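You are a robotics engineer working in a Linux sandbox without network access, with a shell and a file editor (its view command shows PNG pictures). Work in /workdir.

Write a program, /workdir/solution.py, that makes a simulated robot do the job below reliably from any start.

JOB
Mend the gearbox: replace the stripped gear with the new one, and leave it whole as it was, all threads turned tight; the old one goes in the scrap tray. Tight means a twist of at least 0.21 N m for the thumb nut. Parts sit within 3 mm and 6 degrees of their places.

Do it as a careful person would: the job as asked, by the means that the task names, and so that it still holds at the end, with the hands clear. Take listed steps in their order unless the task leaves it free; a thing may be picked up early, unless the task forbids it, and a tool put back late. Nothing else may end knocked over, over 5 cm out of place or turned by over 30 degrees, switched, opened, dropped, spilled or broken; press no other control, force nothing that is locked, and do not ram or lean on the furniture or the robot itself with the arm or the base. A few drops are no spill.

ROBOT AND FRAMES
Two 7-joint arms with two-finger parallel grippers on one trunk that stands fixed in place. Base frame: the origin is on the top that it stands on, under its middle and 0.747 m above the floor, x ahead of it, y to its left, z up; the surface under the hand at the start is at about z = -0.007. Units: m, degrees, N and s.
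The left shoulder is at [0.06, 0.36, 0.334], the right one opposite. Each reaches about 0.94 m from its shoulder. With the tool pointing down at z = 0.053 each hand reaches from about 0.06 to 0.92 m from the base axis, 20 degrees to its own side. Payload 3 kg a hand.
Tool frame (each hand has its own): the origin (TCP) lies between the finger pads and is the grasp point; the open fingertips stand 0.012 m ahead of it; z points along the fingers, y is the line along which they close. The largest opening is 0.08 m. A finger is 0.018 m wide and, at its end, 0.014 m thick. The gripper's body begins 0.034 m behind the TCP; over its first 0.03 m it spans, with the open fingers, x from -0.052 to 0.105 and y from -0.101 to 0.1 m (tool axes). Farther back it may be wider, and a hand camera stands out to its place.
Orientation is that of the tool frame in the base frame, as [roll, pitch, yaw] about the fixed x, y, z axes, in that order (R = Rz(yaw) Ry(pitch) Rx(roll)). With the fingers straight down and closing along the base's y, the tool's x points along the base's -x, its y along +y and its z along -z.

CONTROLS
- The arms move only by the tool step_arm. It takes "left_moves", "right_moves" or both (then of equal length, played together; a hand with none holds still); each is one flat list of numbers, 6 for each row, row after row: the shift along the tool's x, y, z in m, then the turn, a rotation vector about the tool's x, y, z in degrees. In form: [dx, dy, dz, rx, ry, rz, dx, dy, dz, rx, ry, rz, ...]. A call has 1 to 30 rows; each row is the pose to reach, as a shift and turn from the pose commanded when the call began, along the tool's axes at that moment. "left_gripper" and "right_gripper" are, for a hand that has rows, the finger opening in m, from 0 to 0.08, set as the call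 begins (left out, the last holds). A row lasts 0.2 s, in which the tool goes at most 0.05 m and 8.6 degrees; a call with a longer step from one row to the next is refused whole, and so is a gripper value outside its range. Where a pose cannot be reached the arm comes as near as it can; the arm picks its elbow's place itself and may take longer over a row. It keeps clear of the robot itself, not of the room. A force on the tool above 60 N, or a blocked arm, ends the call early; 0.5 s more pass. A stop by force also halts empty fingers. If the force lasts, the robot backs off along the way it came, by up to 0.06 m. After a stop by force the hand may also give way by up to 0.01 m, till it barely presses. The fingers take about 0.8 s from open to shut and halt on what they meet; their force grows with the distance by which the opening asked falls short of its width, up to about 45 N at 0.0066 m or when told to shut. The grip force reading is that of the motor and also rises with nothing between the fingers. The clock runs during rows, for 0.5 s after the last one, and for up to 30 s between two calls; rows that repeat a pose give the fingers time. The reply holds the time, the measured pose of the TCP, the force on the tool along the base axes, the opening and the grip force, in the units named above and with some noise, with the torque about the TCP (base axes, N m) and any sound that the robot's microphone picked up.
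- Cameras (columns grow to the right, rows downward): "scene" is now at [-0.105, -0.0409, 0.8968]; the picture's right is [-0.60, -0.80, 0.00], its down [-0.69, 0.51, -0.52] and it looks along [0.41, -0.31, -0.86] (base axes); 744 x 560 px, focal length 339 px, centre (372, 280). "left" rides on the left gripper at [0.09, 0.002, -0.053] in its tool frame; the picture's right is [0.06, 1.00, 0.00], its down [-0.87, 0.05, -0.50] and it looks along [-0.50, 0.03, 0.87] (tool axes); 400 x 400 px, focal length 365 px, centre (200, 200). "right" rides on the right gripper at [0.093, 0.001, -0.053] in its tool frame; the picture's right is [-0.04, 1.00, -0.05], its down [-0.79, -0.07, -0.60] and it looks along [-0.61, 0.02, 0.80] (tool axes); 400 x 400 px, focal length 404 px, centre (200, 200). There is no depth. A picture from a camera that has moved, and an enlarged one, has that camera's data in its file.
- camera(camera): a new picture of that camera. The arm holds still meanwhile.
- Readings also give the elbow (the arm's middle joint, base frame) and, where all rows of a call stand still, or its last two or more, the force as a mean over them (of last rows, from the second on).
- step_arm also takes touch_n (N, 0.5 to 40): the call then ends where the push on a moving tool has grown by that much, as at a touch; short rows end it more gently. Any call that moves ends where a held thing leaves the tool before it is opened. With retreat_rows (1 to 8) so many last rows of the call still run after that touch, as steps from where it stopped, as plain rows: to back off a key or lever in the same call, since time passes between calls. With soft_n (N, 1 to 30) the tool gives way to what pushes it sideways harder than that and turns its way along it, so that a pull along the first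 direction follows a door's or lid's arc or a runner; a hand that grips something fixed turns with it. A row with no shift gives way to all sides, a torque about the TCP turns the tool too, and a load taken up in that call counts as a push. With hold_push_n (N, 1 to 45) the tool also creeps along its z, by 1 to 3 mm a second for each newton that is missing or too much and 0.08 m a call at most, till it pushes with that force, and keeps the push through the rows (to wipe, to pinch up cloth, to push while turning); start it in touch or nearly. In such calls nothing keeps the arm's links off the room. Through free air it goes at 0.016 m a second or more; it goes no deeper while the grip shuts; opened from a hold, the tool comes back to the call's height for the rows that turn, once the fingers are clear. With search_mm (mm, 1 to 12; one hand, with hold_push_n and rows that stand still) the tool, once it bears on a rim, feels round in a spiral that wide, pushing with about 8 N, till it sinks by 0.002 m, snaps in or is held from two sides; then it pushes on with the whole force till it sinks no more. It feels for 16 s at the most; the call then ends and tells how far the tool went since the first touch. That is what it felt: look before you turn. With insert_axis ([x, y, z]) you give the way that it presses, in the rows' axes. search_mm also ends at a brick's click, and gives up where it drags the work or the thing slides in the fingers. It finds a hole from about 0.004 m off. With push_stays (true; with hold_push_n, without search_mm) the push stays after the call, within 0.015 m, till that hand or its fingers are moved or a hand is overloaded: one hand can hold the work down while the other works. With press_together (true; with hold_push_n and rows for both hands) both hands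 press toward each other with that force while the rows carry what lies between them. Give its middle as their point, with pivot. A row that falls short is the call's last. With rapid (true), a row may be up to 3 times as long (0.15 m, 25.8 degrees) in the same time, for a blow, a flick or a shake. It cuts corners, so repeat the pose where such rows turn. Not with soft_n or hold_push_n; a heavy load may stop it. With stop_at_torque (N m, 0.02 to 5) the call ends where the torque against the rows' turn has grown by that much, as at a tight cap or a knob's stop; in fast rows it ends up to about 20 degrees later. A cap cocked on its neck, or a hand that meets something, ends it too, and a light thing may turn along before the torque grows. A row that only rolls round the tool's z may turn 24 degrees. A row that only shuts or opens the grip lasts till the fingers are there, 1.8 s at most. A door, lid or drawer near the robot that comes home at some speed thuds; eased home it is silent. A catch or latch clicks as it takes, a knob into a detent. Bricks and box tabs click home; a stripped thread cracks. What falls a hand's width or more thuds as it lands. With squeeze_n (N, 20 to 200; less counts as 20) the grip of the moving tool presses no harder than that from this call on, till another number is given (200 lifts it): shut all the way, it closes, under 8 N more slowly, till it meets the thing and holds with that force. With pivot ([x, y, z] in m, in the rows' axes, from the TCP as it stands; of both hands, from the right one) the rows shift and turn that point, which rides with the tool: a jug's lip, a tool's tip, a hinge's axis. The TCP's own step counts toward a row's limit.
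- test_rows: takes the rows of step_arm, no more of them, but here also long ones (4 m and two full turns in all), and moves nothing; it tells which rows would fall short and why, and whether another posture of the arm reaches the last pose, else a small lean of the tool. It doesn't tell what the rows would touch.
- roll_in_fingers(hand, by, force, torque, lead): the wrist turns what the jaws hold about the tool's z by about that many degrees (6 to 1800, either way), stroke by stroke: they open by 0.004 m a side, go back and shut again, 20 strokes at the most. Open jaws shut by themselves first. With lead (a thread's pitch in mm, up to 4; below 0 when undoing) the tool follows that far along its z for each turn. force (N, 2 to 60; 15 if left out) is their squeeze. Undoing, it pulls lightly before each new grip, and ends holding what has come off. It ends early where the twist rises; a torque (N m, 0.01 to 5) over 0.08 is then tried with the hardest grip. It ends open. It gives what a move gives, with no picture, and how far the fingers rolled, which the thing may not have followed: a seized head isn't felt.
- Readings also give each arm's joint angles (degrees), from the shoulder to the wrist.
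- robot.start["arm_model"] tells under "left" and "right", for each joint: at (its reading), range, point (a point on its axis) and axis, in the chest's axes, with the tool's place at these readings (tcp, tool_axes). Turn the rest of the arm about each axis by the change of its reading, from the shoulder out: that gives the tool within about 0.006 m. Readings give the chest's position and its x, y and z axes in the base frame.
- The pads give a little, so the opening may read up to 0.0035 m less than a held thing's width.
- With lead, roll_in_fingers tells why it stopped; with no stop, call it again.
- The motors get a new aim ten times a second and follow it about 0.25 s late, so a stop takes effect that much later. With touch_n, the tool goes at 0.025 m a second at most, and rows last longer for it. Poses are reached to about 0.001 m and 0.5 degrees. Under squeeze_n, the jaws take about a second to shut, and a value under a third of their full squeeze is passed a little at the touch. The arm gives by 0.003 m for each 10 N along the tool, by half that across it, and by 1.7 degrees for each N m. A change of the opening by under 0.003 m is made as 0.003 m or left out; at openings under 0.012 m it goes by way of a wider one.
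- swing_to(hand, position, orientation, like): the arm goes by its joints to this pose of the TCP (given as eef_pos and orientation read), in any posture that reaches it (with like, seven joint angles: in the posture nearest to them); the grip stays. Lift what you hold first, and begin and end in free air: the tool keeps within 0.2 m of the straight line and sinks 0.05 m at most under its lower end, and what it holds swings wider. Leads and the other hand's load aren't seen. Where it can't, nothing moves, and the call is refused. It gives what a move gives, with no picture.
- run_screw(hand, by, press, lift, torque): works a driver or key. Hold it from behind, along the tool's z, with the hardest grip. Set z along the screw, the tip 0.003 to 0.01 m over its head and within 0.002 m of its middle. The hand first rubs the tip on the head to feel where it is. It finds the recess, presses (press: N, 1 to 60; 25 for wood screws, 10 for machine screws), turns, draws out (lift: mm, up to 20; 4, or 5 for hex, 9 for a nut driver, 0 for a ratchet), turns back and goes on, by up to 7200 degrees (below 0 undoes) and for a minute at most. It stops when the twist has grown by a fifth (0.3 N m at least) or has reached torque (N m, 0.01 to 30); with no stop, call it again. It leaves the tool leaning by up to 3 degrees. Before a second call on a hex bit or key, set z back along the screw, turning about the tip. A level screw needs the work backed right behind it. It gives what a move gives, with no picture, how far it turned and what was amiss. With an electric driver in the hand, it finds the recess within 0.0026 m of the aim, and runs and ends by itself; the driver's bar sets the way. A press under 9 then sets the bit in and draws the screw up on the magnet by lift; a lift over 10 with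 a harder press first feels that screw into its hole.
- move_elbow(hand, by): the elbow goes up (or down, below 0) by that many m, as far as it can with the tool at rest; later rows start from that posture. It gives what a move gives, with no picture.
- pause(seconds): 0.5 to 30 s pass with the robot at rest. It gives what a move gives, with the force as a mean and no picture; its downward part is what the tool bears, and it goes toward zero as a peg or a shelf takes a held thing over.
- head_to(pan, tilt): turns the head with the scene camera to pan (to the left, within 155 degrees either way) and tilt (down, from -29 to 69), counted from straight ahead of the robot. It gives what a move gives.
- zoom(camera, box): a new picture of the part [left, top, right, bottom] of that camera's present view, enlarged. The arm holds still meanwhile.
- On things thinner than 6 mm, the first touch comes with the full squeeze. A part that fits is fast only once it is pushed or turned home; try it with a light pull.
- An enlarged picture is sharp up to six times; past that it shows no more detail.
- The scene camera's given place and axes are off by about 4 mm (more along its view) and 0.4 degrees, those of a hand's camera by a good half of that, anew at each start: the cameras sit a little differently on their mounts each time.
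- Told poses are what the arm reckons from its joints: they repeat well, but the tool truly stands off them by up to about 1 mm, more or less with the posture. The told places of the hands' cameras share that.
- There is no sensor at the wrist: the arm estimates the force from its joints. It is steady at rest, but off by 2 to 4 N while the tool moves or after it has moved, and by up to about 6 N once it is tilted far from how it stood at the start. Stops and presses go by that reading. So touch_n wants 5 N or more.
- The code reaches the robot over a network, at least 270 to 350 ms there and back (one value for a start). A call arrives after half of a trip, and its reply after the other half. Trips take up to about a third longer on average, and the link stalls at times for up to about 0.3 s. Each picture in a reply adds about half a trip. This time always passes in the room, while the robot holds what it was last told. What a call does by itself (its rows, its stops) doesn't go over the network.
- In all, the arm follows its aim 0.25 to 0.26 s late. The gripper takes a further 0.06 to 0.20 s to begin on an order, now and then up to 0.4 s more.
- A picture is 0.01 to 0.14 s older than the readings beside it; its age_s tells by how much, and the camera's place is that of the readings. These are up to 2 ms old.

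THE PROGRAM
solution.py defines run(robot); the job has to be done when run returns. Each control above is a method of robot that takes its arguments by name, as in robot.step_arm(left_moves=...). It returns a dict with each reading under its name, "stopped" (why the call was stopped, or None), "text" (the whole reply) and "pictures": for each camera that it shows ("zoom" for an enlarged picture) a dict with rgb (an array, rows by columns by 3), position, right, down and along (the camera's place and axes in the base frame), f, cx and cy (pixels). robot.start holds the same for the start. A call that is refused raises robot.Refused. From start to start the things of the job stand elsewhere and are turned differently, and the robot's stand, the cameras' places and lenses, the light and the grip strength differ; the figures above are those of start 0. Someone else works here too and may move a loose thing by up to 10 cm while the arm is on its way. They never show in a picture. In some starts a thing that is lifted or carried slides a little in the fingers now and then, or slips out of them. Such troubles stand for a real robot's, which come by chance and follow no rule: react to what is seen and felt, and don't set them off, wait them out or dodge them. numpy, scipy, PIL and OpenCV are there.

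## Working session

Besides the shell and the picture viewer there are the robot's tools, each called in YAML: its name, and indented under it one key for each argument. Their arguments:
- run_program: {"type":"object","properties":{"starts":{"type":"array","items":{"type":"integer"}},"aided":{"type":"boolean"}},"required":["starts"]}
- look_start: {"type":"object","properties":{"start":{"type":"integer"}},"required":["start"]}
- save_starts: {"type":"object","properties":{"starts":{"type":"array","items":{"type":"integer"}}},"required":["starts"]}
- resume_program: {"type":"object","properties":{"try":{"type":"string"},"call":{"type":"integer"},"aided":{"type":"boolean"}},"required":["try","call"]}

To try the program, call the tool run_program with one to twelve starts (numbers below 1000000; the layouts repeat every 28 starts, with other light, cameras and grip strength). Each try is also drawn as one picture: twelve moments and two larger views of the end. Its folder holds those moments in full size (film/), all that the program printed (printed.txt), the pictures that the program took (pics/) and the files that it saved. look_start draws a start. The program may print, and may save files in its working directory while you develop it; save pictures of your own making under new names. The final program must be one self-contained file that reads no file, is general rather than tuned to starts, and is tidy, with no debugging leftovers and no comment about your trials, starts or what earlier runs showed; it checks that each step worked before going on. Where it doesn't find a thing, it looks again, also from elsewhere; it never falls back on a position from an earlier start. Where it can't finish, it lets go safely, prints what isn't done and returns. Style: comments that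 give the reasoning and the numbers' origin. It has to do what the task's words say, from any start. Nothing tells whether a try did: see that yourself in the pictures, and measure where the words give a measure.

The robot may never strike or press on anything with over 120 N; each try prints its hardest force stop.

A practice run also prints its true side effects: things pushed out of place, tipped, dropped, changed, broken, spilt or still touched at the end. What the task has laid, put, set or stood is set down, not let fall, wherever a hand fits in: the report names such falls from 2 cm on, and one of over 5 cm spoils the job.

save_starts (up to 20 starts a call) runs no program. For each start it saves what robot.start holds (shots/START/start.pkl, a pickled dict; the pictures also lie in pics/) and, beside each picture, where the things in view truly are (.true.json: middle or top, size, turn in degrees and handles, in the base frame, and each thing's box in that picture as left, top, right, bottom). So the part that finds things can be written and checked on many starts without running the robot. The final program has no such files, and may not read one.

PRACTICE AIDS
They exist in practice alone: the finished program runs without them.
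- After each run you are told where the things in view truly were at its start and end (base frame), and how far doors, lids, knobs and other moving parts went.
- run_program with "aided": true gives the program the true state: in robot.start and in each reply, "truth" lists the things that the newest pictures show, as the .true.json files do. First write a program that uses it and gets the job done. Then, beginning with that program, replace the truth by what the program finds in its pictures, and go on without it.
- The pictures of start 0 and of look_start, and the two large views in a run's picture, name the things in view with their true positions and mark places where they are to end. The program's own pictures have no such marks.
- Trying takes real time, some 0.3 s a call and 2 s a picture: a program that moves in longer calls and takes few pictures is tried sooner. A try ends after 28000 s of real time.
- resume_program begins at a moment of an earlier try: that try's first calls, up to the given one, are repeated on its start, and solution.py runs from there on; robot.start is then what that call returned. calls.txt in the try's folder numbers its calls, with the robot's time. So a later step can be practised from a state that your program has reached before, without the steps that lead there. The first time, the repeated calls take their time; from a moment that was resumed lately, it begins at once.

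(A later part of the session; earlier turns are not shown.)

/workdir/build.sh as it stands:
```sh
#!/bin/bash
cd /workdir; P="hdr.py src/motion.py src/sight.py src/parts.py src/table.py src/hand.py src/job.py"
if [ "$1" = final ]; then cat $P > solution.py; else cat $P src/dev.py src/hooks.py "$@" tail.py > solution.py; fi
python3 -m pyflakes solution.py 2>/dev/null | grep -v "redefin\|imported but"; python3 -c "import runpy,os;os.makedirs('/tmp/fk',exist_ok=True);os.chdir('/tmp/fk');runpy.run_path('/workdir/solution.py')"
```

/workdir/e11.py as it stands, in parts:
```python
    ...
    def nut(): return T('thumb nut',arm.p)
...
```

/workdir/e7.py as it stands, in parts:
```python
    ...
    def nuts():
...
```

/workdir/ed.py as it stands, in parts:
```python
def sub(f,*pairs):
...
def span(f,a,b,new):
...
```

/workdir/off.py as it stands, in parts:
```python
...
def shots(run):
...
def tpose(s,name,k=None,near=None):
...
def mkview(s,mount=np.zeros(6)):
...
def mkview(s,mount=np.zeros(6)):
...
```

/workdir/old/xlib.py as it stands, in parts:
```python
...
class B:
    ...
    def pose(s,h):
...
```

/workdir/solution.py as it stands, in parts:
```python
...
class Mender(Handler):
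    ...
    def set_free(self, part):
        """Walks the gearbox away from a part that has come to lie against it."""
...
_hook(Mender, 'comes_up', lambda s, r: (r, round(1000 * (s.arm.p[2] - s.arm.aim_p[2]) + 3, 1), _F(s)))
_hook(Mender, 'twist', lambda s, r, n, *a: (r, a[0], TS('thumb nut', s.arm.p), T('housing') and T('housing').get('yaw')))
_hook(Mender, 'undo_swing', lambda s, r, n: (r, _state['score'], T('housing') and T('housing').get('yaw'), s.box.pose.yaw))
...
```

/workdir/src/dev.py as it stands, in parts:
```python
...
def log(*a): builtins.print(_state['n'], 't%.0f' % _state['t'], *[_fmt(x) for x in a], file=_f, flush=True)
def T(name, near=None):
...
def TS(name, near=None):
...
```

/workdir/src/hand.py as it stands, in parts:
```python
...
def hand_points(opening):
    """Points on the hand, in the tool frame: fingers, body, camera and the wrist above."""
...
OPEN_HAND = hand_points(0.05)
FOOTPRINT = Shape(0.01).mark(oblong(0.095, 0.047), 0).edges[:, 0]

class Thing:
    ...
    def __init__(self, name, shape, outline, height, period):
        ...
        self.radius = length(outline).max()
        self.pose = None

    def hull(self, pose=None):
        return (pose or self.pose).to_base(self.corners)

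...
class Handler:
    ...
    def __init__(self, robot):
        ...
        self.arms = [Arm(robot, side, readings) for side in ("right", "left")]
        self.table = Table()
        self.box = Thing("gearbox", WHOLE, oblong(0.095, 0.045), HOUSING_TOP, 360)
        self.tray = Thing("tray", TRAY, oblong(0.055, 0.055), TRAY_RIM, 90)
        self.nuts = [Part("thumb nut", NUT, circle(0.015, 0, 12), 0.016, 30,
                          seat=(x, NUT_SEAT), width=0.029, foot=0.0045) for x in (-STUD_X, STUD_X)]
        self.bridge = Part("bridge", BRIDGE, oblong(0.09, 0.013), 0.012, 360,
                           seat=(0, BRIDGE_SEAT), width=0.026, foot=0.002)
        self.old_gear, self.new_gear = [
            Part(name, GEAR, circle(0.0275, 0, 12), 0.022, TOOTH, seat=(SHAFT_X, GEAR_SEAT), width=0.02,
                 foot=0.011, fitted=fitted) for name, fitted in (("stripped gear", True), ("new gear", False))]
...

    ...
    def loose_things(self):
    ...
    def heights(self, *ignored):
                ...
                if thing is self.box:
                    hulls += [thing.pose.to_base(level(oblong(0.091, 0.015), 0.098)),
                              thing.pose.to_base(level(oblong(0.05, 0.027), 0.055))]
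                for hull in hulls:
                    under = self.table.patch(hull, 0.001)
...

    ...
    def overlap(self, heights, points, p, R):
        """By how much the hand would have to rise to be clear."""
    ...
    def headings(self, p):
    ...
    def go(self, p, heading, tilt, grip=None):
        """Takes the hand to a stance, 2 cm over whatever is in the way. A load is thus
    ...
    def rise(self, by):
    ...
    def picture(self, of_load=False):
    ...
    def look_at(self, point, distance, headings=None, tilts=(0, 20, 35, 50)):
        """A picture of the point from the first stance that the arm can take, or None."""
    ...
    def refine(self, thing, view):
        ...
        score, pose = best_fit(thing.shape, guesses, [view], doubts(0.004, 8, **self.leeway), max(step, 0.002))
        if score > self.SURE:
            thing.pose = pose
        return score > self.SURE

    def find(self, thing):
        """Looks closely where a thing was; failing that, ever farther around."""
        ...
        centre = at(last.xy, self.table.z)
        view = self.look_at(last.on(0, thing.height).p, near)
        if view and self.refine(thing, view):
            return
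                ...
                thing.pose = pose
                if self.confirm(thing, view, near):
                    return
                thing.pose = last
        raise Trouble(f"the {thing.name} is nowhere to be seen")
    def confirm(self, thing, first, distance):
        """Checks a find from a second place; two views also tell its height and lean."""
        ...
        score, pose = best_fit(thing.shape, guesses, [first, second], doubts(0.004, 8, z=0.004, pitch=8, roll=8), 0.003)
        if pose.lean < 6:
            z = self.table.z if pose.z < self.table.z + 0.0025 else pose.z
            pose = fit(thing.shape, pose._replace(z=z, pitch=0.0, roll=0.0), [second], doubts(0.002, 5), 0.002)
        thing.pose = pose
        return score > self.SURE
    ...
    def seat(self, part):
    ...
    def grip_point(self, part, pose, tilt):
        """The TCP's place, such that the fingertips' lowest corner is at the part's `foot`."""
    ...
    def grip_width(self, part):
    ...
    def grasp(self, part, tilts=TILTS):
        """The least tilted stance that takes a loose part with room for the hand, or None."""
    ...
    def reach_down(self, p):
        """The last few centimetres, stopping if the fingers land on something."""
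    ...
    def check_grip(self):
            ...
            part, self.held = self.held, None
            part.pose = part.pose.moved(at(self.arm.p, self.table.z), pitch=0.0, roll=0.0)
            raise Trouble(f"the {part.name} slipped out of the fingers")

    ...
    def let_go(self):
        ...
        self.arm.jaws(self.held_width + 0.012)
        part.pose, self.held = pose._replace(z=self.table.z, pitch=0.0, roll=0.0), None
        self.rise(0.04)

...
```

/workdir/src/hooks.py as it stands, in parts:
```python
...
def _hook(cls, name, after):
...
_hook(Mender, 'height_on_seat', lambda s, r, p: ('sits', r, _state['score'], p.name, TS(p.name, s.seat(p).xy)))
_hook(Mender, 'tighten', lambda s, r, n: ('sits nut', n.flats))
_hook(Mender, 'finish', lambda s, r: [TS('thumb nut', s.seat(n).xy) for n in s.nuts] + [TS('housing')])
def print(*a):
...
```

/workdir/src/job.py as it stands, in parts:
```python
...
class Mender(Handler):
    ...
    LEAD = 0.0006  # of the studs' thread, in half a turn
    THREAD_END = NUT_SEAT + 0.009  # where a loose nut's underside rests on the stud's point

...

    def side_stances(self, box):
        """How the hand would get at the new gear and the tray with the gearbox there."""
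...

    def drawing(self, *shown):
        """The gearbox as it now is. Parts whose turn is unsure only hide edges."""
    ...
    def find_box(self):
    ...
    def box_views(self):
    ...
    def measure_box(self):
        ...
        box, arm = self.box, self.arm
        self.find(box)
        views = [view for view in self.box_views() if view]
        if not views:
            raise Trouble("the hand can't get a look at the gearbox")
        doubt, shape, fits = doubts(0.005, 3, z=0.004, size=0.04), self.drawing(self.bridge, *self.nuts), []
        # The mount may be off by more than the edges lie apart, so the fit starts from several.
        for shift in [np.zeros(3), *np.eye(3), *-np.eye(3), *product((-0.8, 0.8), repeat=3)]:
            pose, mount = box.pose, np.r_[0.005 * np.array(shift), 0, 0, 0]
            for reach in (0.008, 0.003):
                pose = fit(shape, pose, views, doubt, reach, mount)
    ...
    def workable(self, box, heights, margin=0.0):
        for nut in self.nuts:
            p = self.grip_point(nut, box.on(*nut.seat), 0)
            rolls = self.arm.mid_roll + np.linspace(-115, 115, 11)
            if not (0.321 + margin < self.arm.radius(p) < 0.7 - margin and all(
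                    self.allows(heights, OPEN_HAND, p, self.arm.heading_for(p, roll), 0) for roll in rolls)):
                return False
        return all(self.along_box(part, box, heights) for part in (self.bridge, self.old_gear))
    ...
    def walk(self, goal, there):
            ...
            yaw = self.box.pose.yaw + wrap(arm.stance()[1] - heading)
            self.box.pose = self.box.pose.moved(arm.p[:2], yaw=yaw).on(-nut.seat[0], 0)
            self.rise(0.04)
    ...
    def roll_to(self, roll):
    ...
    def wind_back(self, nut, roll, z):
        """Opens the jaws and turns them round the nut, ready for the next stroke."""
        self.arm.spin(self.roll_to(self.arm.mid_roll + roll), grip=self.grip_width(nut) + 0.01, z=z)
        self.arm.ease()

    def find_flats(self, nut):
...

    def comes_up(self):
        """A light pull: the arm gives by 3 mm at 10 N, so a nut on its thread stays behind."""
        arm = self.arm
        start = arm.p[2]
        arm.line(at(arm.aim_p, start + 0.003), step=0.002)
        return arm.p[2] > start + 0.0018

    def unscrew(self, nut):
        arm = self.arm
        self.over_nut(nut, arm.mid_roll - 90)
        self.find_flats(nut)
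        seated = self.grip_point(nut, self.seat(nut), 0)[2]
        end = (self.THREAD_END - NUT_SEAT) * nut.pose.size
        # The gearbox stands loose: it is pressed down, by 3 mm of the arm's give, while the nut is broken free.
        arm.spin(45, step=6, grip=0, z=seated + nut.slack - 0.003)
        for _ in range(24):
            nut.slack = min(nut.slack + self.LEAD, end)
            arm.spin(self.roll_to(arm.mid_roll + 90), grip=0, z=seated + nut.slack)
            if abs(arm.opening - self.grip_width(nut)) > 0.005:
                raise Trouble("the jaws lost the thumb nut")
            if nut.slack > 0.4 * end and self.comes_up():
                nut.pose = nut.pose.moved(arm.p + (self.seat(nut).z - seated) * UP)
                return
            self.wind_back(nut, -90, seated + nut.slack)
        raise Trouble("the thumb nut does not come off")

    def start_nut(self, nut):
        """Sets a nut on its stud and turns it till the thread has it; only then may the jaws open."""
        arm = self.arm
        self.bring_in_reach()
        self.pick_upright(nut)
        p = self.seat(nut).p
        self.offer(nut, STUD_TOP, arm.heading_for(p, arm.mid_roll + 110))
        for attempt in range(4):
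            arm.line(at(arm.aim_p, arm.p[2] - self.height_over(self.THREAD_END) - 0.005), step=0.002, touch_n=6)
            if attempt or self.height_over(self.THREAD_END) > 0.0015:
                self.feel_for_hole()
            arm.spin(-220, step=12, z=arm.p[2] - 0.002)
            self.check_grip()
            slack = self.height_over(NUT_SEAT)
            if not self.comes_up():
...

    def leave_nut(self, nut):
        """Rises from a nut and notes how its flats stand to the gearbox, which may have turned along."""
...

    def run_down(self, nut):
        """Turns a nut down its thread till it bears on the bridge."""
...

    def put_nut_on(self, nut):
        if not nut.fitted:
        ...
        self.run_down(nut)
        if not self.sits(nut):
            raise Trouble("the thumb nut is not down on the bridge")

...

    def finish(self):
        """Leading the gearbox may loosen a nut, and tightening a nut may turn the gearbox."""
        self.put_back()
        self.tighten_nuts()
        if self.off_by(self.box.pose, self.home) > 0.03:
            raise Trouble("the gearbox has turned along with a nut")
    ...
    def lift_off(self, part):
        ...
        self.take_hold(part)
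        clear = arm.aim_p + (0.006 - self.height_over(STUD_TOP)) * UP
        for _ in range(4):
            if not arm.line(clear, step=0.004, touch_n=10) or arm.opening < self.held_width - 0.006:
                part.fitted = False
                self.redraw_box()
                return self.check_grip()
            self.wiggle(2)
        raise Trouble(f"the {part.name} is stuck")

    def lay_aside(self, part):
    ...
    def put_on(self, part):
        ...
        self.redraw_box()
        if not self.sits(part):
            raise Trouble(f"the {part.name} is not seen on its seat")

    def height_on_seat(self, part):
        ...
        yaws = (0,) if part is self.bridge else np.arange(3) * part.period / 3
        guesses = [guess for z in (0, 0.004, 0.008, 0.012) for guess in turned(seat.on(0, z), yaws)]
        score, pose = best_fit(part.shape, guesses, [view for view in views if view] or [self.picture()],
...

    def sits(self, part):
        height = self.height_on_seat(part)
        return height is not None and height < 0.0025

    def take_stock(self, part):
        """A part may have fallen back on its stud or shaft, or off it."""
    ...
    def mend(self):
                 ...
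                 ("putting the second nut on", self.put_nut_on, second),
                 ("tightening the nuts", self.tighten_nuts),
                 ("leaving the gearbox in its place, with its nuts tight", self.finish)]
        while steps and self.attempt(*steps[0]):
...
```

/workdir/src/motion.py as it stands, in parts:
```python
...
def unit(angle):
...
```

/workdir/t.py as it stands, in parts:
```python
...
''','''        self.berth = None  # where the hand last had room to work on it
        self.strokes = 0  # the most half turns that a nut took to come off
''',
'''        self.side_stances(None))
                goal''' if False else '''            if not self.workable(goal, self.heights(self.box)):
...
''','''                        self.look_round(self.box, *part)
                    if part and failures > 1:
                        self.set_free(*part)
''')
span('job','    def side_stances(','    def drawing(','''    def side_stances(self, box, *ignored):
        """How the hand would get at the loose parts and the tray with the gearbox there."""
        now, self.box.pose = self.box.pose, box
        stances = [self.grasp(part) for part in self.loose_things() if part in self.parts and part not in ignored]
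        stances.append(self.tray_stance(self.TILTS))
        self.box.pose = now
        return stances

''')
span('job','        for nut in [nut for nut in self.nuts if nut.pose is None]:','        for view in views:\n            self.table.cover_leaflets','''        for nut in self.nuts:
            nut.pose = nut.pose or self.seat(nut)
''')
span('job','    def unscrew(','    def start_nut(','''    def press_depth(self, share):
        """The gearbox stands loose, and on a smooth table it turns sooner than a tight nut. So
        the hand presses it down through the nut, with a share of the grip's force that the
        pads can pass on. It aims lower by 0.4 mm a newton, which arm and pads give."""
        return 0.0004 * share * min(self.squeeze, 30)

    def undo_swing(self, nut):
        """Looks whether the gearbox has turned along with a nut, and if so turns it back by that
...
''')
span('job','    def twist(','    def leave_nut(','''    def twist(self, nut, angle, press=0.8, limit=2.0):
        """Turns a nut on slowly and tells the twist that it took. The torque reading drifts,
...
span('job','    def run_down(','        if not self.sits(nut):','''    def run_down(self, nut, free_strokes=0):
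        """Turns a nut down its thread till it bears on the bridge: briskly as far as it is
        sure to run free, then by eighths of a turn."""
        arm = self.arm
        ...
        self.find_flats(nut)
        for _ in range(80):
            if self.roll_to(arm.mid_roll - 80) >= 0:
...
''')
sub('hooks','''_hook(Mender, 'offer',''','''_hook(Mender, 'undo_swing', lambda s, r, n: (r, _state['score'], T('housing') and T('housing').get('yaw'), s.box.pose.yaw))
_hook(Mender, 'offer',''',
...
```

View /workdir/v/a.png

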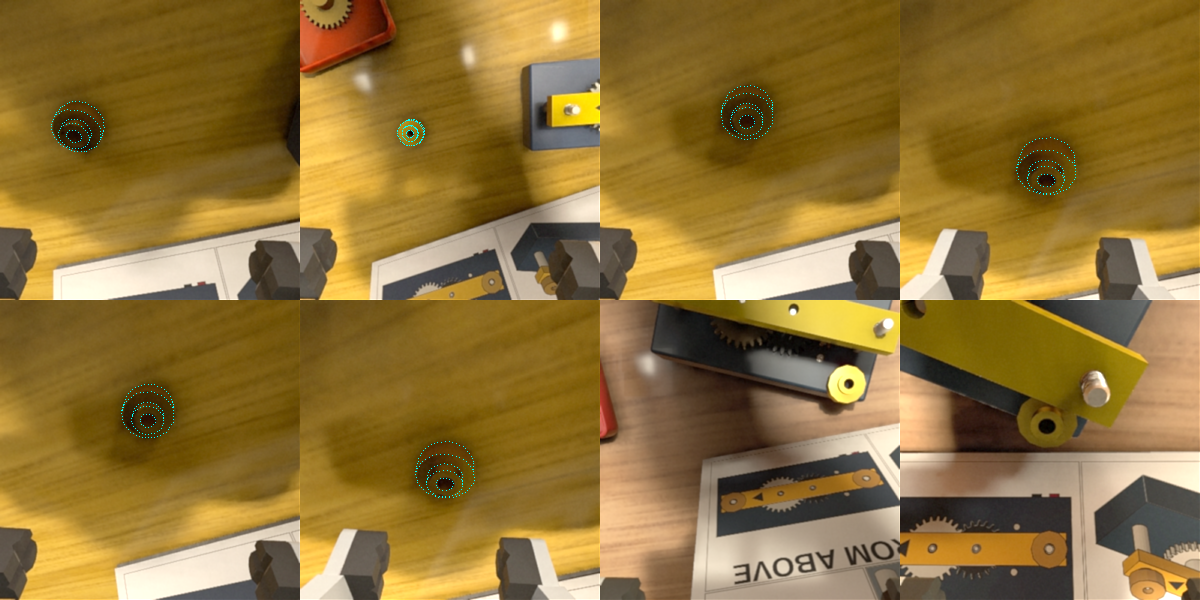

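```bash
cd /workdir && cat src/parts.py | head -60; sed -n '/^class Pose/,/^class Shape/p' src/sight.py | head -60; grep -n -A12 '^def best_fit' src/*.py | cut -d- -f3- ; python3 - <<'EOF'
from off import *
S=shots('028_start82'); s=[s for s in S if s['n']==516][0]; im=s['pic']['rgb']
print(im[110:195:7,196].tolist())
EOF
```

```text
# ---------------------------------------------------------------- the parts
# Drawings of the middle size, in metres, with heights from each thing's underside and
# x toward the big gear. The pictures give each thing's size as a factor on these.

STUD_X, STUD_TOP = 0.076, 0.094
SHAFT_X, SHAFT_TOP, STEP_X = 0.0212, 0.076, -0.0154
HOUSING_TOP, GEAR_SEAT, BRIDGE_SEAT, NUT_SEAT = 0.0342, 0.0453, 0.0685, 0.0809
TOOTH = 360 / 26
TRAY_FLOOR, TRAY_RIM = 0.004, 0.027


def draw_housing():
    shape = Shape(0.004).prism(oblong(0.0947, 0.0447), 0, HOUSING_TOP)
    for x in (-STUD_X, STUD_X):
        shape.prism(circle(0.0068, x, 16), HOUSING_TOP, BRIDGE_SEAT)
        shape.prism(circle(0.004, x, 12), BRIDGE_SEAT, STUD_TOP - 0.002)  # less the pointed ends
    shape.prism(circle(0.008, SHAFT_X, 16), HOUSING_TOP, GEAR_SEAT)
    for x in (SHAFT_X, STEP_X):
        shape.prism(circle(0.003, x, 10), GEAR_SEAT, SHAFT_TOP - 0.003)
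    for radius, top in ((0.0235, 0.045), (0.011, 0.056), (0.006, 0.066)):  # the black step gear
        shape.prism(circle(radius, STEP_X, 10), HOUSING_TOP, top, drawn=False)
    return shape


def draw_bridge():
    top = NUT_SEAT - BRIDGE_SEAT
    shape = Shape(0.003).prism(oblong(0.09, 0.0131), 0, top)
    for x, radius in ((-STUD_X, 0.0047), (STUD_X, 0.0047), (SHAFT_X, 0.0036), (STEP_X, 0.0036)):
        shape.mark(circle(radius, x, 14), top)
    return shape.mark(np.array([[0.0418, -0.007], [0.054, 0], [0.0418, 0.007]]), top)


def draw_gear():
    shape = Shape().prism(circle(0.0236, 0, 26), 0, 0.0078, drawn=False).prism(circle(0.01), 0.0078, 0.0213)
    shape.mark(circle(0.0032, 0, 16), 0.0213).mark(circle(0.0032, 0, 16), 0, -UP)
    for angle in (np.arange(26) + 0.5) * TOOTH:
        R = turn("z", angle)
        for side, z, face in ((1, 0.0078, UP), (-1, 0.0078, UP), (1, 0, -UP), (-1, 0, -UP)):
            shape.edge(R @ [0.0236, side * 0.0017, z], R @ [0.0274, side * 0.001, z], face, face)
    return shape


def draw_nut():
    shape = Shape().prism(circle(0.0151, 0, 12), 0.005, 0.0156).prism(circle(0.009, 0, 16), 0, 0.005)
    return shape.mark(circle(0.0043, 0, 16), 0.0156).mark(circle(0.0043, 0, 16), 0, -UP)


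def draw_tray():
    """All of one colour, it shows well only in outline."""
    shape = Shape(0.004)
    for angle in range(0, 360, 90):
        R = turn("z", angle)
        for half, z, face in ((0.055, TRAY_RIM, UP), (0.05, 0, -UP)):
            shape.edge(R @ [half, -0.045, z], R @ [half, 0.045, z], R @ [1, 0, -0.18], face, crease=False)
    return shape


def draw_leaflet():
class Pose(namedtuple("Pose", "x y z yaw size pitch roll", defaults=(0.0, 0.0))):
    """Where the middle of a thing's underside is; size scales its drawing."""

    @property
    def p(self):
        return np.array(self[:3])

    @property
    def xy(self):
        return np.array(self[:2])

    @property
    def R(self):
        return axes_of(self.roll, self.pitch, self.yaw)

    @property
    def lean(self):
        return np.degrees(np.arccos(np.clip(self.R[2, 2], -1, 1)))

    def to_base(self, points):
        return self.size * np.asarray(points) @ self.R.T + self.p

    def moved(self, p, **others):
        return self._replace(**dict(zip("xyz", p)), **others)

    def with_axes(self, R):
        pitch = np.degrees(np.arcsin(np.clip(-R[2, 0], -1, 1)))
        return self._replace(yaw=bearing(R[:, 0]), pitch=pitch, roll=bearing(R[2, ::-1]))

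    def on(self, x, z):
        """The pose of a part that sits at this place of the drawing."""
        return self.moved(self.to_base([x, 0, z]))


class Shape:
src/hooks.py:20:def best_fit(*a):
    r = _bf(*a); _state['score'] = round(float(r[0]), 2); return r
_F = lambda s: [round(float(v), 1) for v in s.arm.reading('ft_force')]
_hook(Handler, 'find', lambda s, r, t, *a: None)
_hook(Handler, 'refine', lambda s, r, t, v: (r, _state['score'], _err(t)))
_hook(Handler, 'seek', lambda s, r, t, *a: (r[0], _err(t, r[1])))
_hook(Handler, 'confirm', lambda s, r, t, *a: (r, _state['score'], _err(t)))
def _th(s, r, p): _state['h'] = s.hold.p; return (' see_hold', _state['score'], _err(p, s.held_pose(s.hold)))
_hook(Handler, 'take_hold', _th)
_hook(Handler, 'follow_slide', lambda s, r, v: (' see_hold', np.round(1000 * (s.hold.p - _state['h']), 1), _err(s.held, s.held_pose(s.hold))))
_hook(Handler, 'set_down', lambda s, r, p, h, t, *a: (r, p, t, *a))
_hook(Mender, 'choose_arm', lambda s, r: (s.arm.side, len(s.table.leaflets), _err(s.box), _err(s.new_gear), _err(s.tray)))
_hook(Mender, 'measure_box', lambda s, r: (_err(s.box), s.box.pose.size, T('housing') and T('housing').get('size'), s.arm.mount, [n.slack for n in s.nuts]))

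src/table.py:148:def best_fit(shape, guesses, views, doubt, reach=0.004):
    """Fits from each guess; gives the best likeness and its pose."""
    poses = [fit(shape, guess, views, doubt, reach) for guess in guesses]
    return max(((likeness(shape, pose, views), pose) for pose in poses), default=(0.0, None))


def turned(pose, angles):
    return [pose._replace(yaw=pose.yaw + angle) for angle in angles]


def spot_things(table, view):
    """The likeliest gearbox, new gear and tray in a view of the table, with their likeness.
    Colour only picks the spots worth trying; the edges decide."""
[[38, 25, 1], [34, 18, 1], [29, 14, 0], [21, 11, 1], [25, 13, 1], [22, 12, 0], [20, 10, 1], [13, 5, 1], [18, 6, 1], [28, 18, 1], [25, 16, 1], [30, 17, 0], [35, 20, 0]]
```

```bash
cd /workdir && for d in runs/018* runs/019* runs/025* runs/028*; do awk -v d=${d#runs/} '/slipped out/{s=$0; sub(/.*Trouble in /,"",s); sub(/: the.*/,"",s); f=1; next} f&&(/(confirm|refine) True/)&&!/gearbox|tray/&&( (s~/nut/&&/nut/) || (s~/bridge/&&/bridge/) || (s~/stripped/&&/stripped/) || (s~/new/&&/new/) ){print d, s, "->", $3, $5, $NF; f=0} f&&/height_on_seat sits [-0-9]/{print d,s,"-> on seat",$5; f=0}' $d/log.txt; done
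```

```text
018_start11 tightening the first nut -> refine 0.72 lean0/0
018_start12 fitting the new gear -> refine 0.77 lean0/0
018_start7 putting the stripped gear in the tray -> confirm 0.65 lean0/0
019_start66 taking the second nut off -> confirm 0.41 lean84/0
025_start25 putting the first nut on -> refine 0.67 lean0/0
025_start66 putting the second nut on -> refine 0.7 lean0/0
025_start71 taking the first nut off -> confirm 0.69 lean0/180
025_start90 taking the second nut off -> refine 0.55 lean0/0
028_start82 putting the second nut on -> confirm 0.5 lean0/180
028_start85 taking the first nut off -> confirm 0.68 lean0/0
028_start90 taking the first nut off -> refine 0.68 lean0/0
028_start91 taking the second nut off -> refine 0.68 lean0/0
028_start93 taking the first nut off -> confirm 0.51 lean87/0
```

```bash
cd /workdir && grep -E 'choose_arm|walk|Trouble' runs/028_start93/log.txt | cut -c1-140; cat > t3.py <<'EOF'
from state import *
import re
side=re.search(r'choose_arm (\w+)',open('runs/028_start93/log.txt').read())[1]
M,S=state('028_start93',129,side); n=M.nuts[0]; n.fitted=False
t=[t for t in S[-1]['truth'] if 'thumb nut' in t['name'] and t.get('tilt',0)>100][0]
n.pose=Pose(*t['centre'][:2],t['foot_top_z'][1],0,M.box.pose.size)._replace(roll=180)
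print(M.box.pose,(n.pose.p-M.box.pose.p)@M.box.pose.R,M.arm.radius(n.pose.p),M.grasp(n))
H,P=M.heights(n),hand_points(M.grip_width(n)+.012)
for tilt in M.TILTS:
    o=[(round(1000*M.overlap(H,P,M.grip_point(n,n.pose,tilt),tool_axes(h,tilt))),round(wrap(h-M.box.pose.yaw)),int(M.arm.reaches(M.grip_point(n,n.pose,tilt),tool_axes(h,tilt)))) for h in M.headings(n.pose.p)]
    print(tilt,sorted(o)[:4])
cv2.imwrite('v/a.png',hmap(M,n))
EOF
python3 t3.py
```

```text
23 t47 choose_arm right 2 gearbox err[1.1 -3.5 2.0] yaw0.4 lean0/0 new gear err[-0.4 2.7 2.0] yaw0.1 lean0/0 tray [0.5007,-0.5464,-0.005,11.
96 t208 PRINT Trouble in taking the first nut off: the thumb nut slipped out of the fingers
129 t286 PRINT Trouble in taking the first nut off: there is no room to take the thumb nut
198 t411 walk 0.0012
200 t414 PRINT Trouble in taking the first nut off: there is no room to take the thumb nut
244 t506 walk 0.0063
250 t517 PRINT Trouble in taking the first nut off: there is no room to take the thumb nut
320 t647 walk 0.0008
326 t659 PRINT Trouble in taking the first nut off: there is no room to take the thumb nut
346 t698 walk 0.0064
353 t711 PRINT Trouble in taking the first nut off: there is no room to take the thumb nut
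378 t757 walk 0.0013
Pose(x=0.45, y=-0.338, z=-0.007, yaw=-104.0, size=1.0157894736842106, pitch=0.0, roll=0.0) [-0.074   0.0362  0.053 ] 0.45096387881957906 None
0 [(15, -80, 1), (15, -65, 1), (22, -95, 1), (40, 85, 1)]
10 [(10, -65, 1), (14, -80, 1), (23, 85, 1), (23, 100, 1)]
-10 [(20, -95, 1), (22, -80, 1), (22, -65, 1), (41, -110, 1)]
15 [(9, -65, 1), (14, -80, 1), (24, 85, 1), (27, 100, 1)]
20 [(18, -80, 1), (27, 85, 1), (32, 100, 1), (32, 115, 1)]
-20 [(26, -95, 1), (31, -80, 1), (31, -65, 1), (42, -110, 1)]
25 [(26, -80, 1), (31, 85, 1), (37, 100, 1), (37, 115, 1)]
30 [(35, 85, 1), (42, 100, 1), (42, 115, 1), (43, 70, 1)]
35 [(39, 85, 1), (44, 70, 1), (48, 100, 1), (48, 115, 1)]
40 [(44, 85, 1), (45, 70, 1), (53, 100, 1), (53, 115, 1)]
45 [(48, 55, 1), (48, 70, 1), (48, 85, 1), (59, 100, 1)]
50 [(53, 55, 1), (53, 70, 1), (53, 85, 1), (61, 40, 1)]
55 [(58, 55, 1), (58, 85, 1), (61, 40, 1), (70, -170, 0)]
60 [(62, 40, 1), (62, 55, 1), (75, -170, 0), (75, 70, 1)]
```

View /workdir/v/a.png

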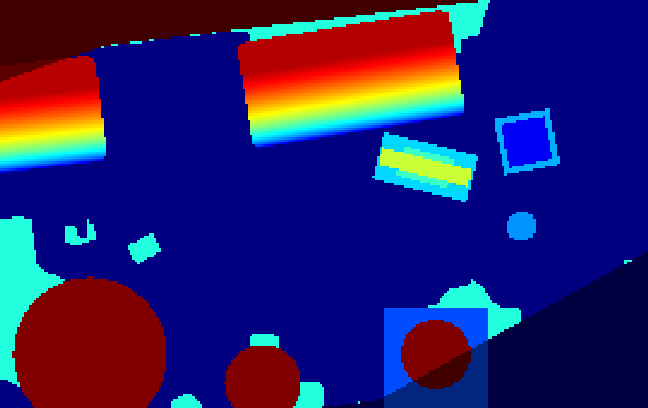

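```bash
cd /workdir && cat ed.py && cat > t3.py <<'EOF'
from off import *
for run in ['028_start82','028_start93','025_start71','028_start85','019_start66']:
    S=shots(run); L=open('runs/%s/log.txt'%run).read().split('\n')
    mt=np.array(eval([w for l in L if ' measure_box' in l for w in l.split() if w.count(',')==5][0]))
    k=0
    for a,b in zip(S,S[1:]):
        if str(b['tag']).startswith('confirm thumb') and k<4:
            k+=1
            V=[mkview(a,mt),mkview(b,mt)]; B=tpose(b,'housing')
            t=min([t for t in b['truth'] if 'thumb nut' in t['name'] and 'centre' in t],key=lambda t:length(V[1].pixels(np.array(t['centre']))-[200,170]))
            z=t['foot_top_z'][0]; up=Pose(*t['centre'][:2],z,0,B.size); o=[]
            for g in (up,up._replace(z=z+.0156*B.size,roll=180)):
                s,p=best_fit(NUT,turned(g,(0,15)),V,doubts(.004,8,z=.004,pitch=8,roll=8),.003); s2,_=best_fit(NUT,turned(g,(0,15)),V,doubts(.002,8),.002)
                o.append('%.2f dz%.1f lean%.0f fixed %.2f'%(s,1000*(p.z-g.z),p.lean,s2))
            print(run,b['n'],t.get('tilt'),round(z-B.z,3),o)
EOF
python3 t3.py
```

```text
def sub(f,*pairs):
    f='/workdir/src/'+f+'.py' if '.' not in f else f
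    s=open(f).read()
    for a,b in zip(pairs[::2],pairs[1::2]):
        assert s.count(a)==1,(f,a,s.count(a)); s=s.replace(a,b)
    open(f,'w').write(s)
def span(f,a,b,new):
    f='/workdir/src/'+f+'.py'; s=open(f).read(); i=s.index(a); j=s.index(b,i+1) if b else len(s)
    open(f,'w').write(s[:i]+new+s[j:])
028_start82 516 180 0.0 ['0.51 dz-3.8 lean1 fixed 0.43', '0.46 dz0.2 lean179 fixed 0.46']
028_start82 528 180 0.0 ['0.44 dz-3.0 lean1 fixed 0.30', '0.40 dz0.4 lean179 fixed 0.37']
028_start82 546 180 0.0 ['0.46 dz-3.9 lean1 fixed 0.40', '0.43 dz-0.2 lean179 fixed 0.42']
028_start82 569 180 0.0 ['0.58 dz-3.8 lean1 fixed 0.38', '0.49 dz-0.1 lean179 fixed 0.49']
028_start93 115 0 0.083 ['0.63 dz-0.2 lean1 fixed 0.60', '0.56 dz1.2 lean163 fixed 0.37']
028_start93 124 180 0.036 ['0.18 dz0.3 lean1 fixed 0.16', '0.20 dz-0.3 lean179 fixed 0.20']
028_start93 129 180 0.036 ['0.42 dz0.9 lean2 fixed 0.36', '0.51 dz0.7 lean179 fixed 0.47']
028_start93 250 180 0.036 ['0.50 dz-0.4 lean1 fixed 0.49', '0.43 dz0.9 lean179 fixed 0.38']
025_start71 165 180 0.0 ['0.69 dz-4.4 lean0 fixed 0.36', '0.58 dz-0.3 lean179 fixed 0.58']
028_start85 190 0 0.0 ['0.69 dz0.0 lean2 fixed 0.67', '0.41 dz3.6 lean179 fixed 0.32']
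019_start66 191 0 0.0 ['0.53 dz0.3 lean1 fixed 0.52', '0.24 dz-0.2 lean179 fixed 0.25']
019_start66 205 0 0.0 ['0.69 dz0.7 lean0 fixed 0.67', '0.32 dz3.0 lean173 fixed 0.29']
```

```bash
cd /workdir && grep finish runs/025_start71/log.txt | cut -c1-200; cat > t3.py <<'EOF'
import glob,numpy as np
R=[]
for d in sorted(glob.glob('runs/02[58]*')):
    prev=None
    for l in open(d+'/trace.txt'):
        w=l.split(' ')
        try: q=np.array(eval(w[10])); assert len(q)==7
        except: continue
        if w[2]=='swing_to':
            k=eval(w[3])
            if k['like'][1]!=-30 and prev is not None: R.append((abs(prev[1]),abs(prev[2]),abs(np.array(k['like'])-prev).max(),abs(np.array(k['like'])-q).max(),abs(prev[5])))
        prev=q
R=np.array(R); R=R[R[:,2]>6]
for a,b in zip([0,.5,1,1.5,2,3,4,6,10],[.5,1,1.5,2,3,4,6,10,90]):
    m=(R[:,0]>=a)&(R[:,0]<b); print(a,b,m.sum(),np.round(np.percentile(R[m,3]/R[m,2],[10,50,90]),2) if m.any() else '')
for d in sorted(glob.glob('runs/02[58]*')):
    m=(0,)
    for l in open(d+'/trace.txt'):
        w=l.split(' ')
        try: q=np.array(eval(w[10])); g=float(w[9])
        except: continue
        if g>10 and 'rapid' not in l and eval(w[4])[2]<.11: m=max(m,(abs(q[2]),q[1],w[0]))
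    print(d[5:],[str(x) for x in m],end=' ')
EOF
python3 t3.py
```

```text
521 t1127 finish T(thumb nut [0.336,-0.283,0.08] y-55.0 t180) T(thumb nut [0.46,-0.369,0.08] y131.0 t0) T(housing [0.398,-0.326,0.039] y-35.0 t0)
0 0.5 81 [1. 1. 1.]
0.5 1 108 [1. 1. 1.]
1 1.5 103 [0.41 1.   1.01]
1.5 2 58 [0.4 1.  1. ]
2 3 102 [0.06 0.99 1.  ]
3 4 76 [0.08 0.24 1.  ]
4 6 90 [0.04 0.26 0.48]
6 10 208 [0.03 0.11 0.3 ]
10 90 783 [0.02 0.06 0.28]
025_start25 ['24.1', '-5.1', '578'] 025_start34 ['35.4', '6.7', '177'] 025_start57 ['33.6', '9.5', '329'] 025_start66 ['32.6', '-4.2', '423'] 025_start70 ['29.0', '-4.1', '181'] 025_start71 ['39.7', '9.5', '408'] 025_start78 ['21.5', '-3.3', '420'] 025_start81 ['34.0', '-6.7', '478'] 025_start83 ['14.6', '-2.1', '380'] 025_start86 ['28.9', '-5.9', '134'] 025_start90 ['29.9', '6.0', '166'] 025_start97 ['22.6', '-3.9', '364'] 028_start34 ['39.8', '8.1', '189'] 028_start82 ['57.7', '31.2', '556'] 028_start83 ['28.6', '-0.5', '616'] 028_start84 ['16.8', '-2.1', '186'] 028_start85 ['31.4', '9.1', '146'] 028_start87 ['35.4', '14.7', '140'] 028_start88 ['38.9', '45.0', '261'] 028_start89 ['27.7', '-4.0', '176'] 028_start90 ['83.1', '52.5', '1459'] 028_start91 ['29.9', '-0.8', '544'] 028_start92 ['33.1', '-0.4', '579'] 028_start93 ['31.9', '9.9', '68'] 
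```

```bash
cd /workdir && cp -r src old/src_028 && cat > t3.py <<'EOF'
from ed import *
# measure_box starts
sub('job','''        self.find(box)
        views = [view for view in self.box_views() if view]''','''        self.find(box)
        gaze = arm.R @ arm.gaze
        views = [view for view in self.box_views() if view]''',
'''        # The mount may be off by more than the edges lie apart, so the fit starts from several.
        for shift in [np.zeros(3), *np.eye(3), *-np.eye(3), *product((-0.8, 0.8), repeat=3)]:
            pose, mount = box.pose, np.r_[0.005 * np.array(shift), 0, 0, 0]
''','''        # Along its view the camera may be off by more than the edges lie apart, and with it the
        # first find, which the gearbox's unknown size has shifted too. So the fit has many starts.
        for shift, by_size in product(np.linspace(-0.012, 0.012, 5), (-0.007, 0, 0.007)):
            pose, mount = box.pose.moved(box.pose.p + (shift + by_size) * gaze), np.r_[shift * arm.gaze, 0, 0, 0]
''')
span('job','    def side_stances','    def drawing','''    def side_stances(self, box, *ignored):
        """How the hand would get at the loose parts and the tray with the gearbox there, or gone."""
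        poses = {thing: thing.pose for thing in self.loose_things()}
        self.move_box(box)
        stances = [self.grasp(part) for part in poses if part in self.parts and part not in ignored]
        stances.append(self.tray_stance(self.TILTS))
        for thing, pose in poses.items():
            thing.pose = pose
        return stances

    def move_box(self, pose):
        """Notes a new pose of the gearbox. A part that has fallen on it rides along."""
        old, self.box.pose = self.box.pose, pose
        for thing in self.loose_things():
            if pose and thing.hull()[:, 2].min() > old.z + 0.02:
                p = pose.p + pose.R @ old.R.T @ (thing.pose.p - old.p)
                thing.pose = thing.pose.moved(p, yaw=thing.pose.yaw + pose.yaw - old.yaw)

''')
sub('job','''            self.box.pose = self.box.pose.moved(arm.p[:2], yaw=yaw).on(-nut.seat[0], 0)''','''            self.move_box(self.box.pose.moved(arm.p[:2], yaw=yaw).on(-nut.seat[0], 0))''',
'''                    if part and failures > 1:
                        self.set_free(*part)
''','''                    if part and failures > 1:
                        self.set_free(*part)
                        self.berth = None
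''',
'''        self.arm.spin(self.roll_to(self.arm.mid_roll + roll), grip=self.grip_width(nut) + 0.01, z=z)
        self.arm.ease()
''','''        arm = self.arm
        arm.spin(self.roll_to(arm.mid_roll + roll), grip=self.grip_width(nut) + 0.01, z=z)
        p, (_, lean, wring, *_) = arm.aim_p, abs(arm.reading("joint angles"))
        if lean > 3:
            arm.ease()
        elif wring > 20:  # while the upper arm stands upright, its posture can't be changed
            self.rise(0.06)
            arm.ease()
            self.reach_down(p)
''',
'''        self.strokes = 0  # the most half turns that a nut took to come off
''','''        self.strokes = 0  # the most half turns that a nut took to come off
        self.press = self.PRESSES[0]  # what it last took to hold the gearbox still
''',
'''    THREAD_END =''','''    PRESSES = (9, 16, 23, 30)  # N, down on a nut; with more, the pads slide off it
    THREAD_END =''')
span('job','    def comes_up','    def unscrew','''    def comes_up(self):
        """A light pull: the arm gives by 3 mm at 10 N, so a nut on its thread stays behind, or
        else comes with half the gearbox's weight."""
        arm = self.arm
        start = arm.p[2]
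        arm.line(at(arm.aim_p, start + 0.003), step=0.002)
        return arm.p[2] > start + 0.0018 and arm.reading("ft_force")[2] > -4.5

    def twist(self, nut, angle, press=PRESSES[0], step=5, limit=2.0):
        """Grips a nut, turns it clockwise and lets go. Tells the twist that it took, or None if
        the fingers slid down it. The gearbox stands loose, and on a smooth table it turns
        sooner than a tight nut, so it is pressed down meanwhile."""
        arm = self.arm
        p, heading, tilt = arm.stance()
        tilt = round(tilt)
        # The arm gives by 0.4 mm a newton, and swerves outward by a third of that.
        low = p - 0.0004 * press * at(unit(arm.azimuth(p)) / 3, 1)
        poses = [(q, tool_axes(heading, tilt)) for q in np.linspace(p, low, 2 + press // 20)[1:]]
        angles = np.linspace(0, angle, int(abs(angle) / step) + 2)[1:]
        poses += [(low, tool_axes(heading - by, tilt)) for by in angles]
        stopped = arm.play([(p, arm.aim_R)] + poses, grip=0, stop_at_torque=limit)
        if stopped and "torque" not in stopped:
            raise Trouble(f"the hand was {stopped}")
        strained = arm.reading("ft_torque")[2]
        held = abs(arm.opening - self.grip_width(nut)) < 0.005 and arm.p[2] > p[2] - 0.0025
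        arm.line(at(p, arm.p[2]))
        arm.jaws(self.grip_width(nut) + 0.01)
        twist = limit if stopped else strained - arm.reading("ft_torque")[2]  # the reading's zero drifts
        if stopped or length(arm.p - p) > 0.0015:
            arm.line(arm.aim_p + 0.002 * UP)
            arm.resync(1.0)
            arm.line(p, tool_axes(arm.stance()[1], tilt))
        return twist if held else None

    def swing(self, nut):
        """How far the gearbox is seen to have turned along with the nut between the jaws."""
        box, x = self.box.pose, nut.seat[0]
        guesses = [pose.on(-x, 0) for pose in turned(box.on(x, 0), range(-56, 29, 4))]
        score, seen = best_fit(self.box.shape, guesses, [self.picture()], doubts(0.002, 3), 0.003)
        swing = wrap(seen.yaw - box.yaw)
        return swing if score > 0.9 * self.SURE and abs(swing) > 5 else 0.0  # so close a view may be 2 degrees off

    def break_free(self, nut):
        """Loosens a nut by a flick, which the gearbox's mass resists too. A second flick,
        without pressing, proves that it runs."""
        def sticks(press):
            self.twist(nut, -22.5, press, step=24)
            if swing := self.swing(nut):
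                self.twist(nut, swing, 0, step=3)
            return swing

        if all(sticks(press) or sticks(0) for press in self.PRESSES + self.PRESSES[2:]):
            raise Trouble("the thumb nut does not break free")

''')
span('job','    def twist(self, nut, angle, press=0.8','    def leave_nut','''    def draw_tight(self, nut, bears=True):
        """Turns a nut on by degrees till the twist proves it tight, pressing harder while that
        stays low. One that isn't known to bear is left as soon as it seems to run free."""
        twists, excess, press, most = [], 0.0, self.press, self.PRESSES[-1]
        for _ in range(12):
            twist = self.twist(nut, 2.5, press)
            if twist is None:
                press = most = max(press - 7, 0)
                continue
            twists.append(twist)
            # A reading scatters by 0.1 N m, so what they show above the mark has to add up to four times that.
            excess = max(excess + twist - self.TIGHT, 0.0)
            if excess >= 0.4:
                self.press = press
                return True
            if not bears and np.mean(twists) < 0.13:  # a running nut takes 0.04 N m
                return False
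            if twist < self.TIGHT + 0.12:
                press = min(press + 7, most)
        return len(twists) > 5 and np.mean(twists[-6:]) > self.TIGHT + 0.04

    def make_fast(self, nut, bears=True):
        """Draws a nut tight and leaves it. A gearbox that has turned along is turned back by the nut,
        unpressed; a little too far, as the nut then has to be proved again."""
        if not self.draw_tight(nut, bears):
            return False
        nut.tight, nut.slack = True, 0.0
        if (swing := self.swing(nut)) < -7:
            self.twist(nut, swing - 5, 0, step=3)
            nut.tight = self.draw_tight(nut)
        heading = self.arm.stance()[1]
        self.rise(0.04)
        self.find_box()
        nut.flats = heading - self.box.pose.yaw
        return True

''')
span('job','    def leave_nut','    def run_down','')
span('job','        for _ in range(80):','    def put_nut_on','''        slides = 0
        for _ in range(140):
            if self.roll_to(arm.mid_roll - 80) >= 0:
                nut.slack = max(nut.slack - self.LEAD, 0)
                self.wind_back(nut, 90, seated + nut.slack)
            twist = self.twist(nut, 22.5, limit=0.25)
            swung = bool(self.swing(nut))
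            if (swung or twist is None or twist > 0.17) and self.make_fast(nut, swung):
                return
            slides += twist is None
            if swung or slides > 3:
                break
        raise Trouble("the thumb nut does not come down tight")

''')
sub('job','''sure to run free, then by eighths of a turn.''','''sure to run free, then in parts so small that the gearbox can't swing far.''',
'''Turns a nut down its thread till it bears on the bridge: briskly''','''Turns a nut down its thread till it is tight on the bridge: briskly''')
span('job','        if not self.sits(nut):\n            raise Trouble("the thumb nut is not down','    def finish','''        height = self.height_on_seat(nut)
        if height is None or height > 0.0025:
            raise Trouble("the thumb nut is not down on the bridge")
        if height < -0.0025:  # its rim is 5 mm lower then
            self.lay_aside(nut)
            nut.fell = True
            raise Trouble("the thumb nut was upside down")

    def tighten(self, nut):
        """Draws a nut tight again. So little a turn can also be made with a tilted hand,
        wherever the gearbox stands, if need be off the nut's flats."""
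        box, heights = self.box.pose, self.heights(self.box)
        headings = sorted(box.yaw + nut.flats + np.arange(0, 360, 45),
                          key=lambda heading: abs(self.arm.roll_for(self.seat(nut).p, heading)))
        sweeps = [(0, 10, -10, -20)] + [(askew, askew - 6) for askew in (0, 8, -8, 15, -15, 22)]
        for sweep, tilt, heading in product(sweeps, self.TILTS, headings):
            stances = [self.nut_stance(nut, box, heading + angle, tilt, heights) for angle in sweep]
            if all(stances):
                p, heading, tilt = stances[0]
                self.go(p + 0.035 * UP, heading, tilt, grip=self.grip_width(nut) + 0.012)
                self.reach_down(p)
                if not self.make_fast(nut):
                    self.rise(0.04)
                    self.run_down(nut)
                return
        raise Trouble("the hand has no room to tighten the thumb nut")

''')
sub('job','''        self.tighten_nuts()
        if self.off_by''','''        for nut in self.nuts:
            if not nut.tight:
                self.tighten(nut)
        if not all(nut.tight for nut in self.nuts):
            raise Trouble("a thumb nut does not get tight")
        if self.off_by''',
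'''                 ("tightening the nuts", self.tighten_nuts),
''','',
'''    def sits(self, part):
        height = self.height_on_seat(part)
        return height is not None and height < 0.0025

''','',
'''        if not self.sits(part):
''','''        height = self.height_on_seat(part)
        if height is None or height > 0.0025:
''',
'''        guesses = [guess for z in (0, 0.004, 0.008, 0.012) for''','''        guesses = [guess for z in np.arange(-0.004, 0.013, 0.004) for''',
'''        clear = arm.aim_p + (0.006 - self.height_over(STUD_TOP)) * UP
        for _ in range(4):
            if not arm.line(clear, step=0.004, touch_n=10) or arm.opening < self.held_width - 0.006:
                part.fitted = False
''','''        start, clear = arm.aim_p, arm.aim_p + (0.006 - self.height_over(STUD_TOP)) * UP
        for _ in range(4):
            if not arm.line(clear, step=0.004, touch_n=10) or arm.opening < self.held_width - 0.006:
                if arm.reading("ft_force")[2] < -6:  # the gearbox hangs on it
                    break
                part.fitted = False
''',
'''            self.wiggle(2)
        raise Trouble(f"the {part.name} is stuck")''','''            self.wiggle(2)
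        arm.line(start, step=0.002)
        raise Trouble(f"the {part.name} is stuck")''')
sub('hand','''                    hulls += [thing.pose.to_base(level(oblong(0.091, 0.015), 0.098)),
                              thing.pose.to_base(level(oblong(0.05, 0.027), 0.055))]
''','''                    hulls += [thing.pose.to_base(top) for top in WORKS]
''',
'''FOOTPRINT =''','''WORKS = [level(oblong(0.05, 0.027), 0.055), level(oblong(0.091, 0.015), 0.083),  # the gears, the bridge, the nuts
         level(circle(0.016, -STUD_X), 0.098), level(circle(0.016, STUD_X), 0.098)]
FOOTPRINT =''',
'''        self.pose = None

    def hull''','''        self.pose = None
        self.fell = False  # so that it may lie any way up

    def hull''',
'''        if score > self.SURE:
            thing.pose = pose
        return score > self.SURE

    def find''','''        # In the hand's shadow few edges show; they will do if they are just where they were.
        seen = score > self.SURE or score > 0.75 * self.SURE and length(pose.p - thing.pose.p) < 0.002
        if seen:
            thing.pose = pose
        return seen

    def find''',
'''        view = self.look_at(last.on(0, thing.height).p, near)
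        if view and''','''        view = not thing.fell and self.look_at(last.on(0, thing.height).p, near)
        if view and''',
'''                if self.confirm(thing, view, near):
                    return''','''                if self.confirm(thing, view, near):
                    thing.fell = False
                    return''',
'''        if pose.lean < 6:
            z = self.table.z if pose.z < self.table.z + 0.0025 else pose.z
            pose = fit(thing.shape, pose._replace(z=z, pitch=0.0, roll=0.0), [second], doubts(0.002, 5), 0.002)
''','''        bottom = thing.hull(pose)[:, 2].min()
        floors = [z for z in (self.table.z, self.box.pose.on(0, HOUSING_TOP).z) if -0.008 < bottom - z < 0.0025]
        if floors and abs(wrap(pose.lean, 180)) < 8:
            # Both faces look much alike; it is the heights of the rims that tell which way up it lies.
            flat = pose._replace(z=floors[0], pitch=0.0, roll=0.0)
            ways = [flat, flat._replace(z=flat.on(0, thing.height).z, roll=180)]
            pose = best_fit(thing.shape, ways, [first, second], doubts(0.002, 5), 0.002)[1]
            pose = fit(thing.shape, pose, [second], doubts(0.002, 5), 0.002)
        elif pose.lean < 6:
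            pose = fit(thing.shape, pose._replace(pitch=0.0, roll=0.0), [second], doubts(0.002, 5), 0.002)
''',
'''            part.pose = part.pose.moved(at(self.arm.p, self.table.z), pitch=0.0, roll=0.0)
''','''            part.pose, part.fell = part.pose.moved(at(self.arm.p, self.table.z), pitch=0.0, roll=0.0), True
''',
'''        part.pose, self.held = pose._replace(z=self.table.z, pitch=0.0, roll=0.0), None
''','''        part.pose, part.fell = pose._replace(z=self.table.z, pitch=0.0, roll=0.0), pose.lean > 20
        self.held = None
''')
sub('hooks',"""_hook(Mender, 'undo_swing', lambda s, r, n: (r,""","""_hook(Mender, 'swing', lambda s, r, n: (bool(r), r,""",
"""_hook(Mender, 'tighten', lambda s, r, n: ('sits nut', n.flats))""","""_hook(Mender, 'draw_tight', lambda s, r, n, *a: (r, s.press))""",
"""lambda s, r, n, *a: (r, a[0], TS('thumb nut', s.arm.p), T('housing') and T('housing').get('yaw')))""","""lambda s, r, n, *a: (r, a[0], a[1:], TS('thumb nut', s.arm.p), T('housing') and T('housing').get('yaw')))""")
EOF
python3 t3.py && cat > sm.py <<'EOF'
import sys,glob,re
def tok(l):
    w=l.split()
    if len(w)<5: return ''
    if w[2]=='twist':
        if w[3]=='None': return 'N '
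        if w[4]=='22.5': return '.' if float(w[3])<.17 else 'S ' if w[3]=='0.25' else 'o '
        if w[4]=='2.5': return '%d '%round(100*float(w[3]))
    if w[2]=='swing' and w[3]=='True': return '<%.0f> '%float(w[4])
    if w[2]=='draw_tight' and w[3]=='True': return '|%s| '%w[4]
    return ''
for d in sorted(glob.glob('runs/%s*'%sys.argv[1])):
    L=open(d+'/log.txt').read().split('\n'); print('==',d[5:],'f%d w%d p%d'%(sum('feel_for' in l for l in L),sum(' wiggle' in l for l in L),sum('set_down' in l for l in L)),re.sub(r'\.{4,}',lambda m:'(%d)'%len(m[0]),''.join(map(tok,L)))[:400])
    n=0
    for l in L:
        if re.search('Trouble|Not done|REFUSED|Error|confirm|set_down False|sits None|finish.* t180',l) and ' twist ' not in l:
            n+=1
            if n<int(sys.argv[2] if sys.argv[2:] else 7) or 'Not done' in l: print('  ',l.replace('PRINT ','').replace('Trouble in ','')[:120])
    F=[l for l in open(d+'/trace.txt') if re.search('passed its limit|blocked|crack',l)]
    for l in F[:3]: print('  !',len(F),l[:12],l[l.rfind("['"):][:90].strip())
EOF
cat > t3.py <<'EOF'
from off import *
for run in ['025_start71','025_start70','025_start57']:
    print([l.split()[3:7] for l in open('runs/%s/log.txt'%run) if 'height_on_seat' in l and 'nut' in l])
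EOF
python3 t3.py; grep -h height_on_seat runs/02[58]*/log.txt | grep nut | awk '{print $5}' | sort -g | tr '\n' ' '; grep -n "def circle" -A3 src/*.py
```

```text
[['sits', '-0.0047', '0.67', 'thumb'], ['sits', '0.0009', '0.81', 'thumb']]
[['sits', '0.0003', '0.73', 'thumb'], ['sits', '0.0003', '0.78', 'thumb']]
[['sits', '0.0002', '0.66', 'thumb'], ['sits', '0.0002', '0.64', 'thumb']]
None None None -0.0047 -0.0007 -0.0003 -0.0003 -0.0003 -0.0002 -0.0002 -0.0002 -0.0002 -0.0001 -0.0001 -0 0 0.0001 0.0001 0.0002 0.0002 0.0002 0.0003 0.0003 0.0003 0.0003 0.0003 0.0004 0.0004 0.0005 0.0005 0.0005 0.0006 0.0006 0.0006 0.0006 0.0007 0.0007 0.0008 0.0009 0.0012 0.0014 0.0021 0.0025 0.0048 src/sight.py:5:def circle(radius, x=0.0, corners=24, phase=0.0):
src/sight.py-6-    return radius * unit(phase + np.arange(corners) * 360 / corners) + [x, 0]
src/sight.py-7-
src/sight.py-8-
```

```bash
cd /workdir && ./build.sh && python3 -m pyflakes solution.py 2>/dev/null | head; python3 -c "import solution"
```

```text
(no output)
```

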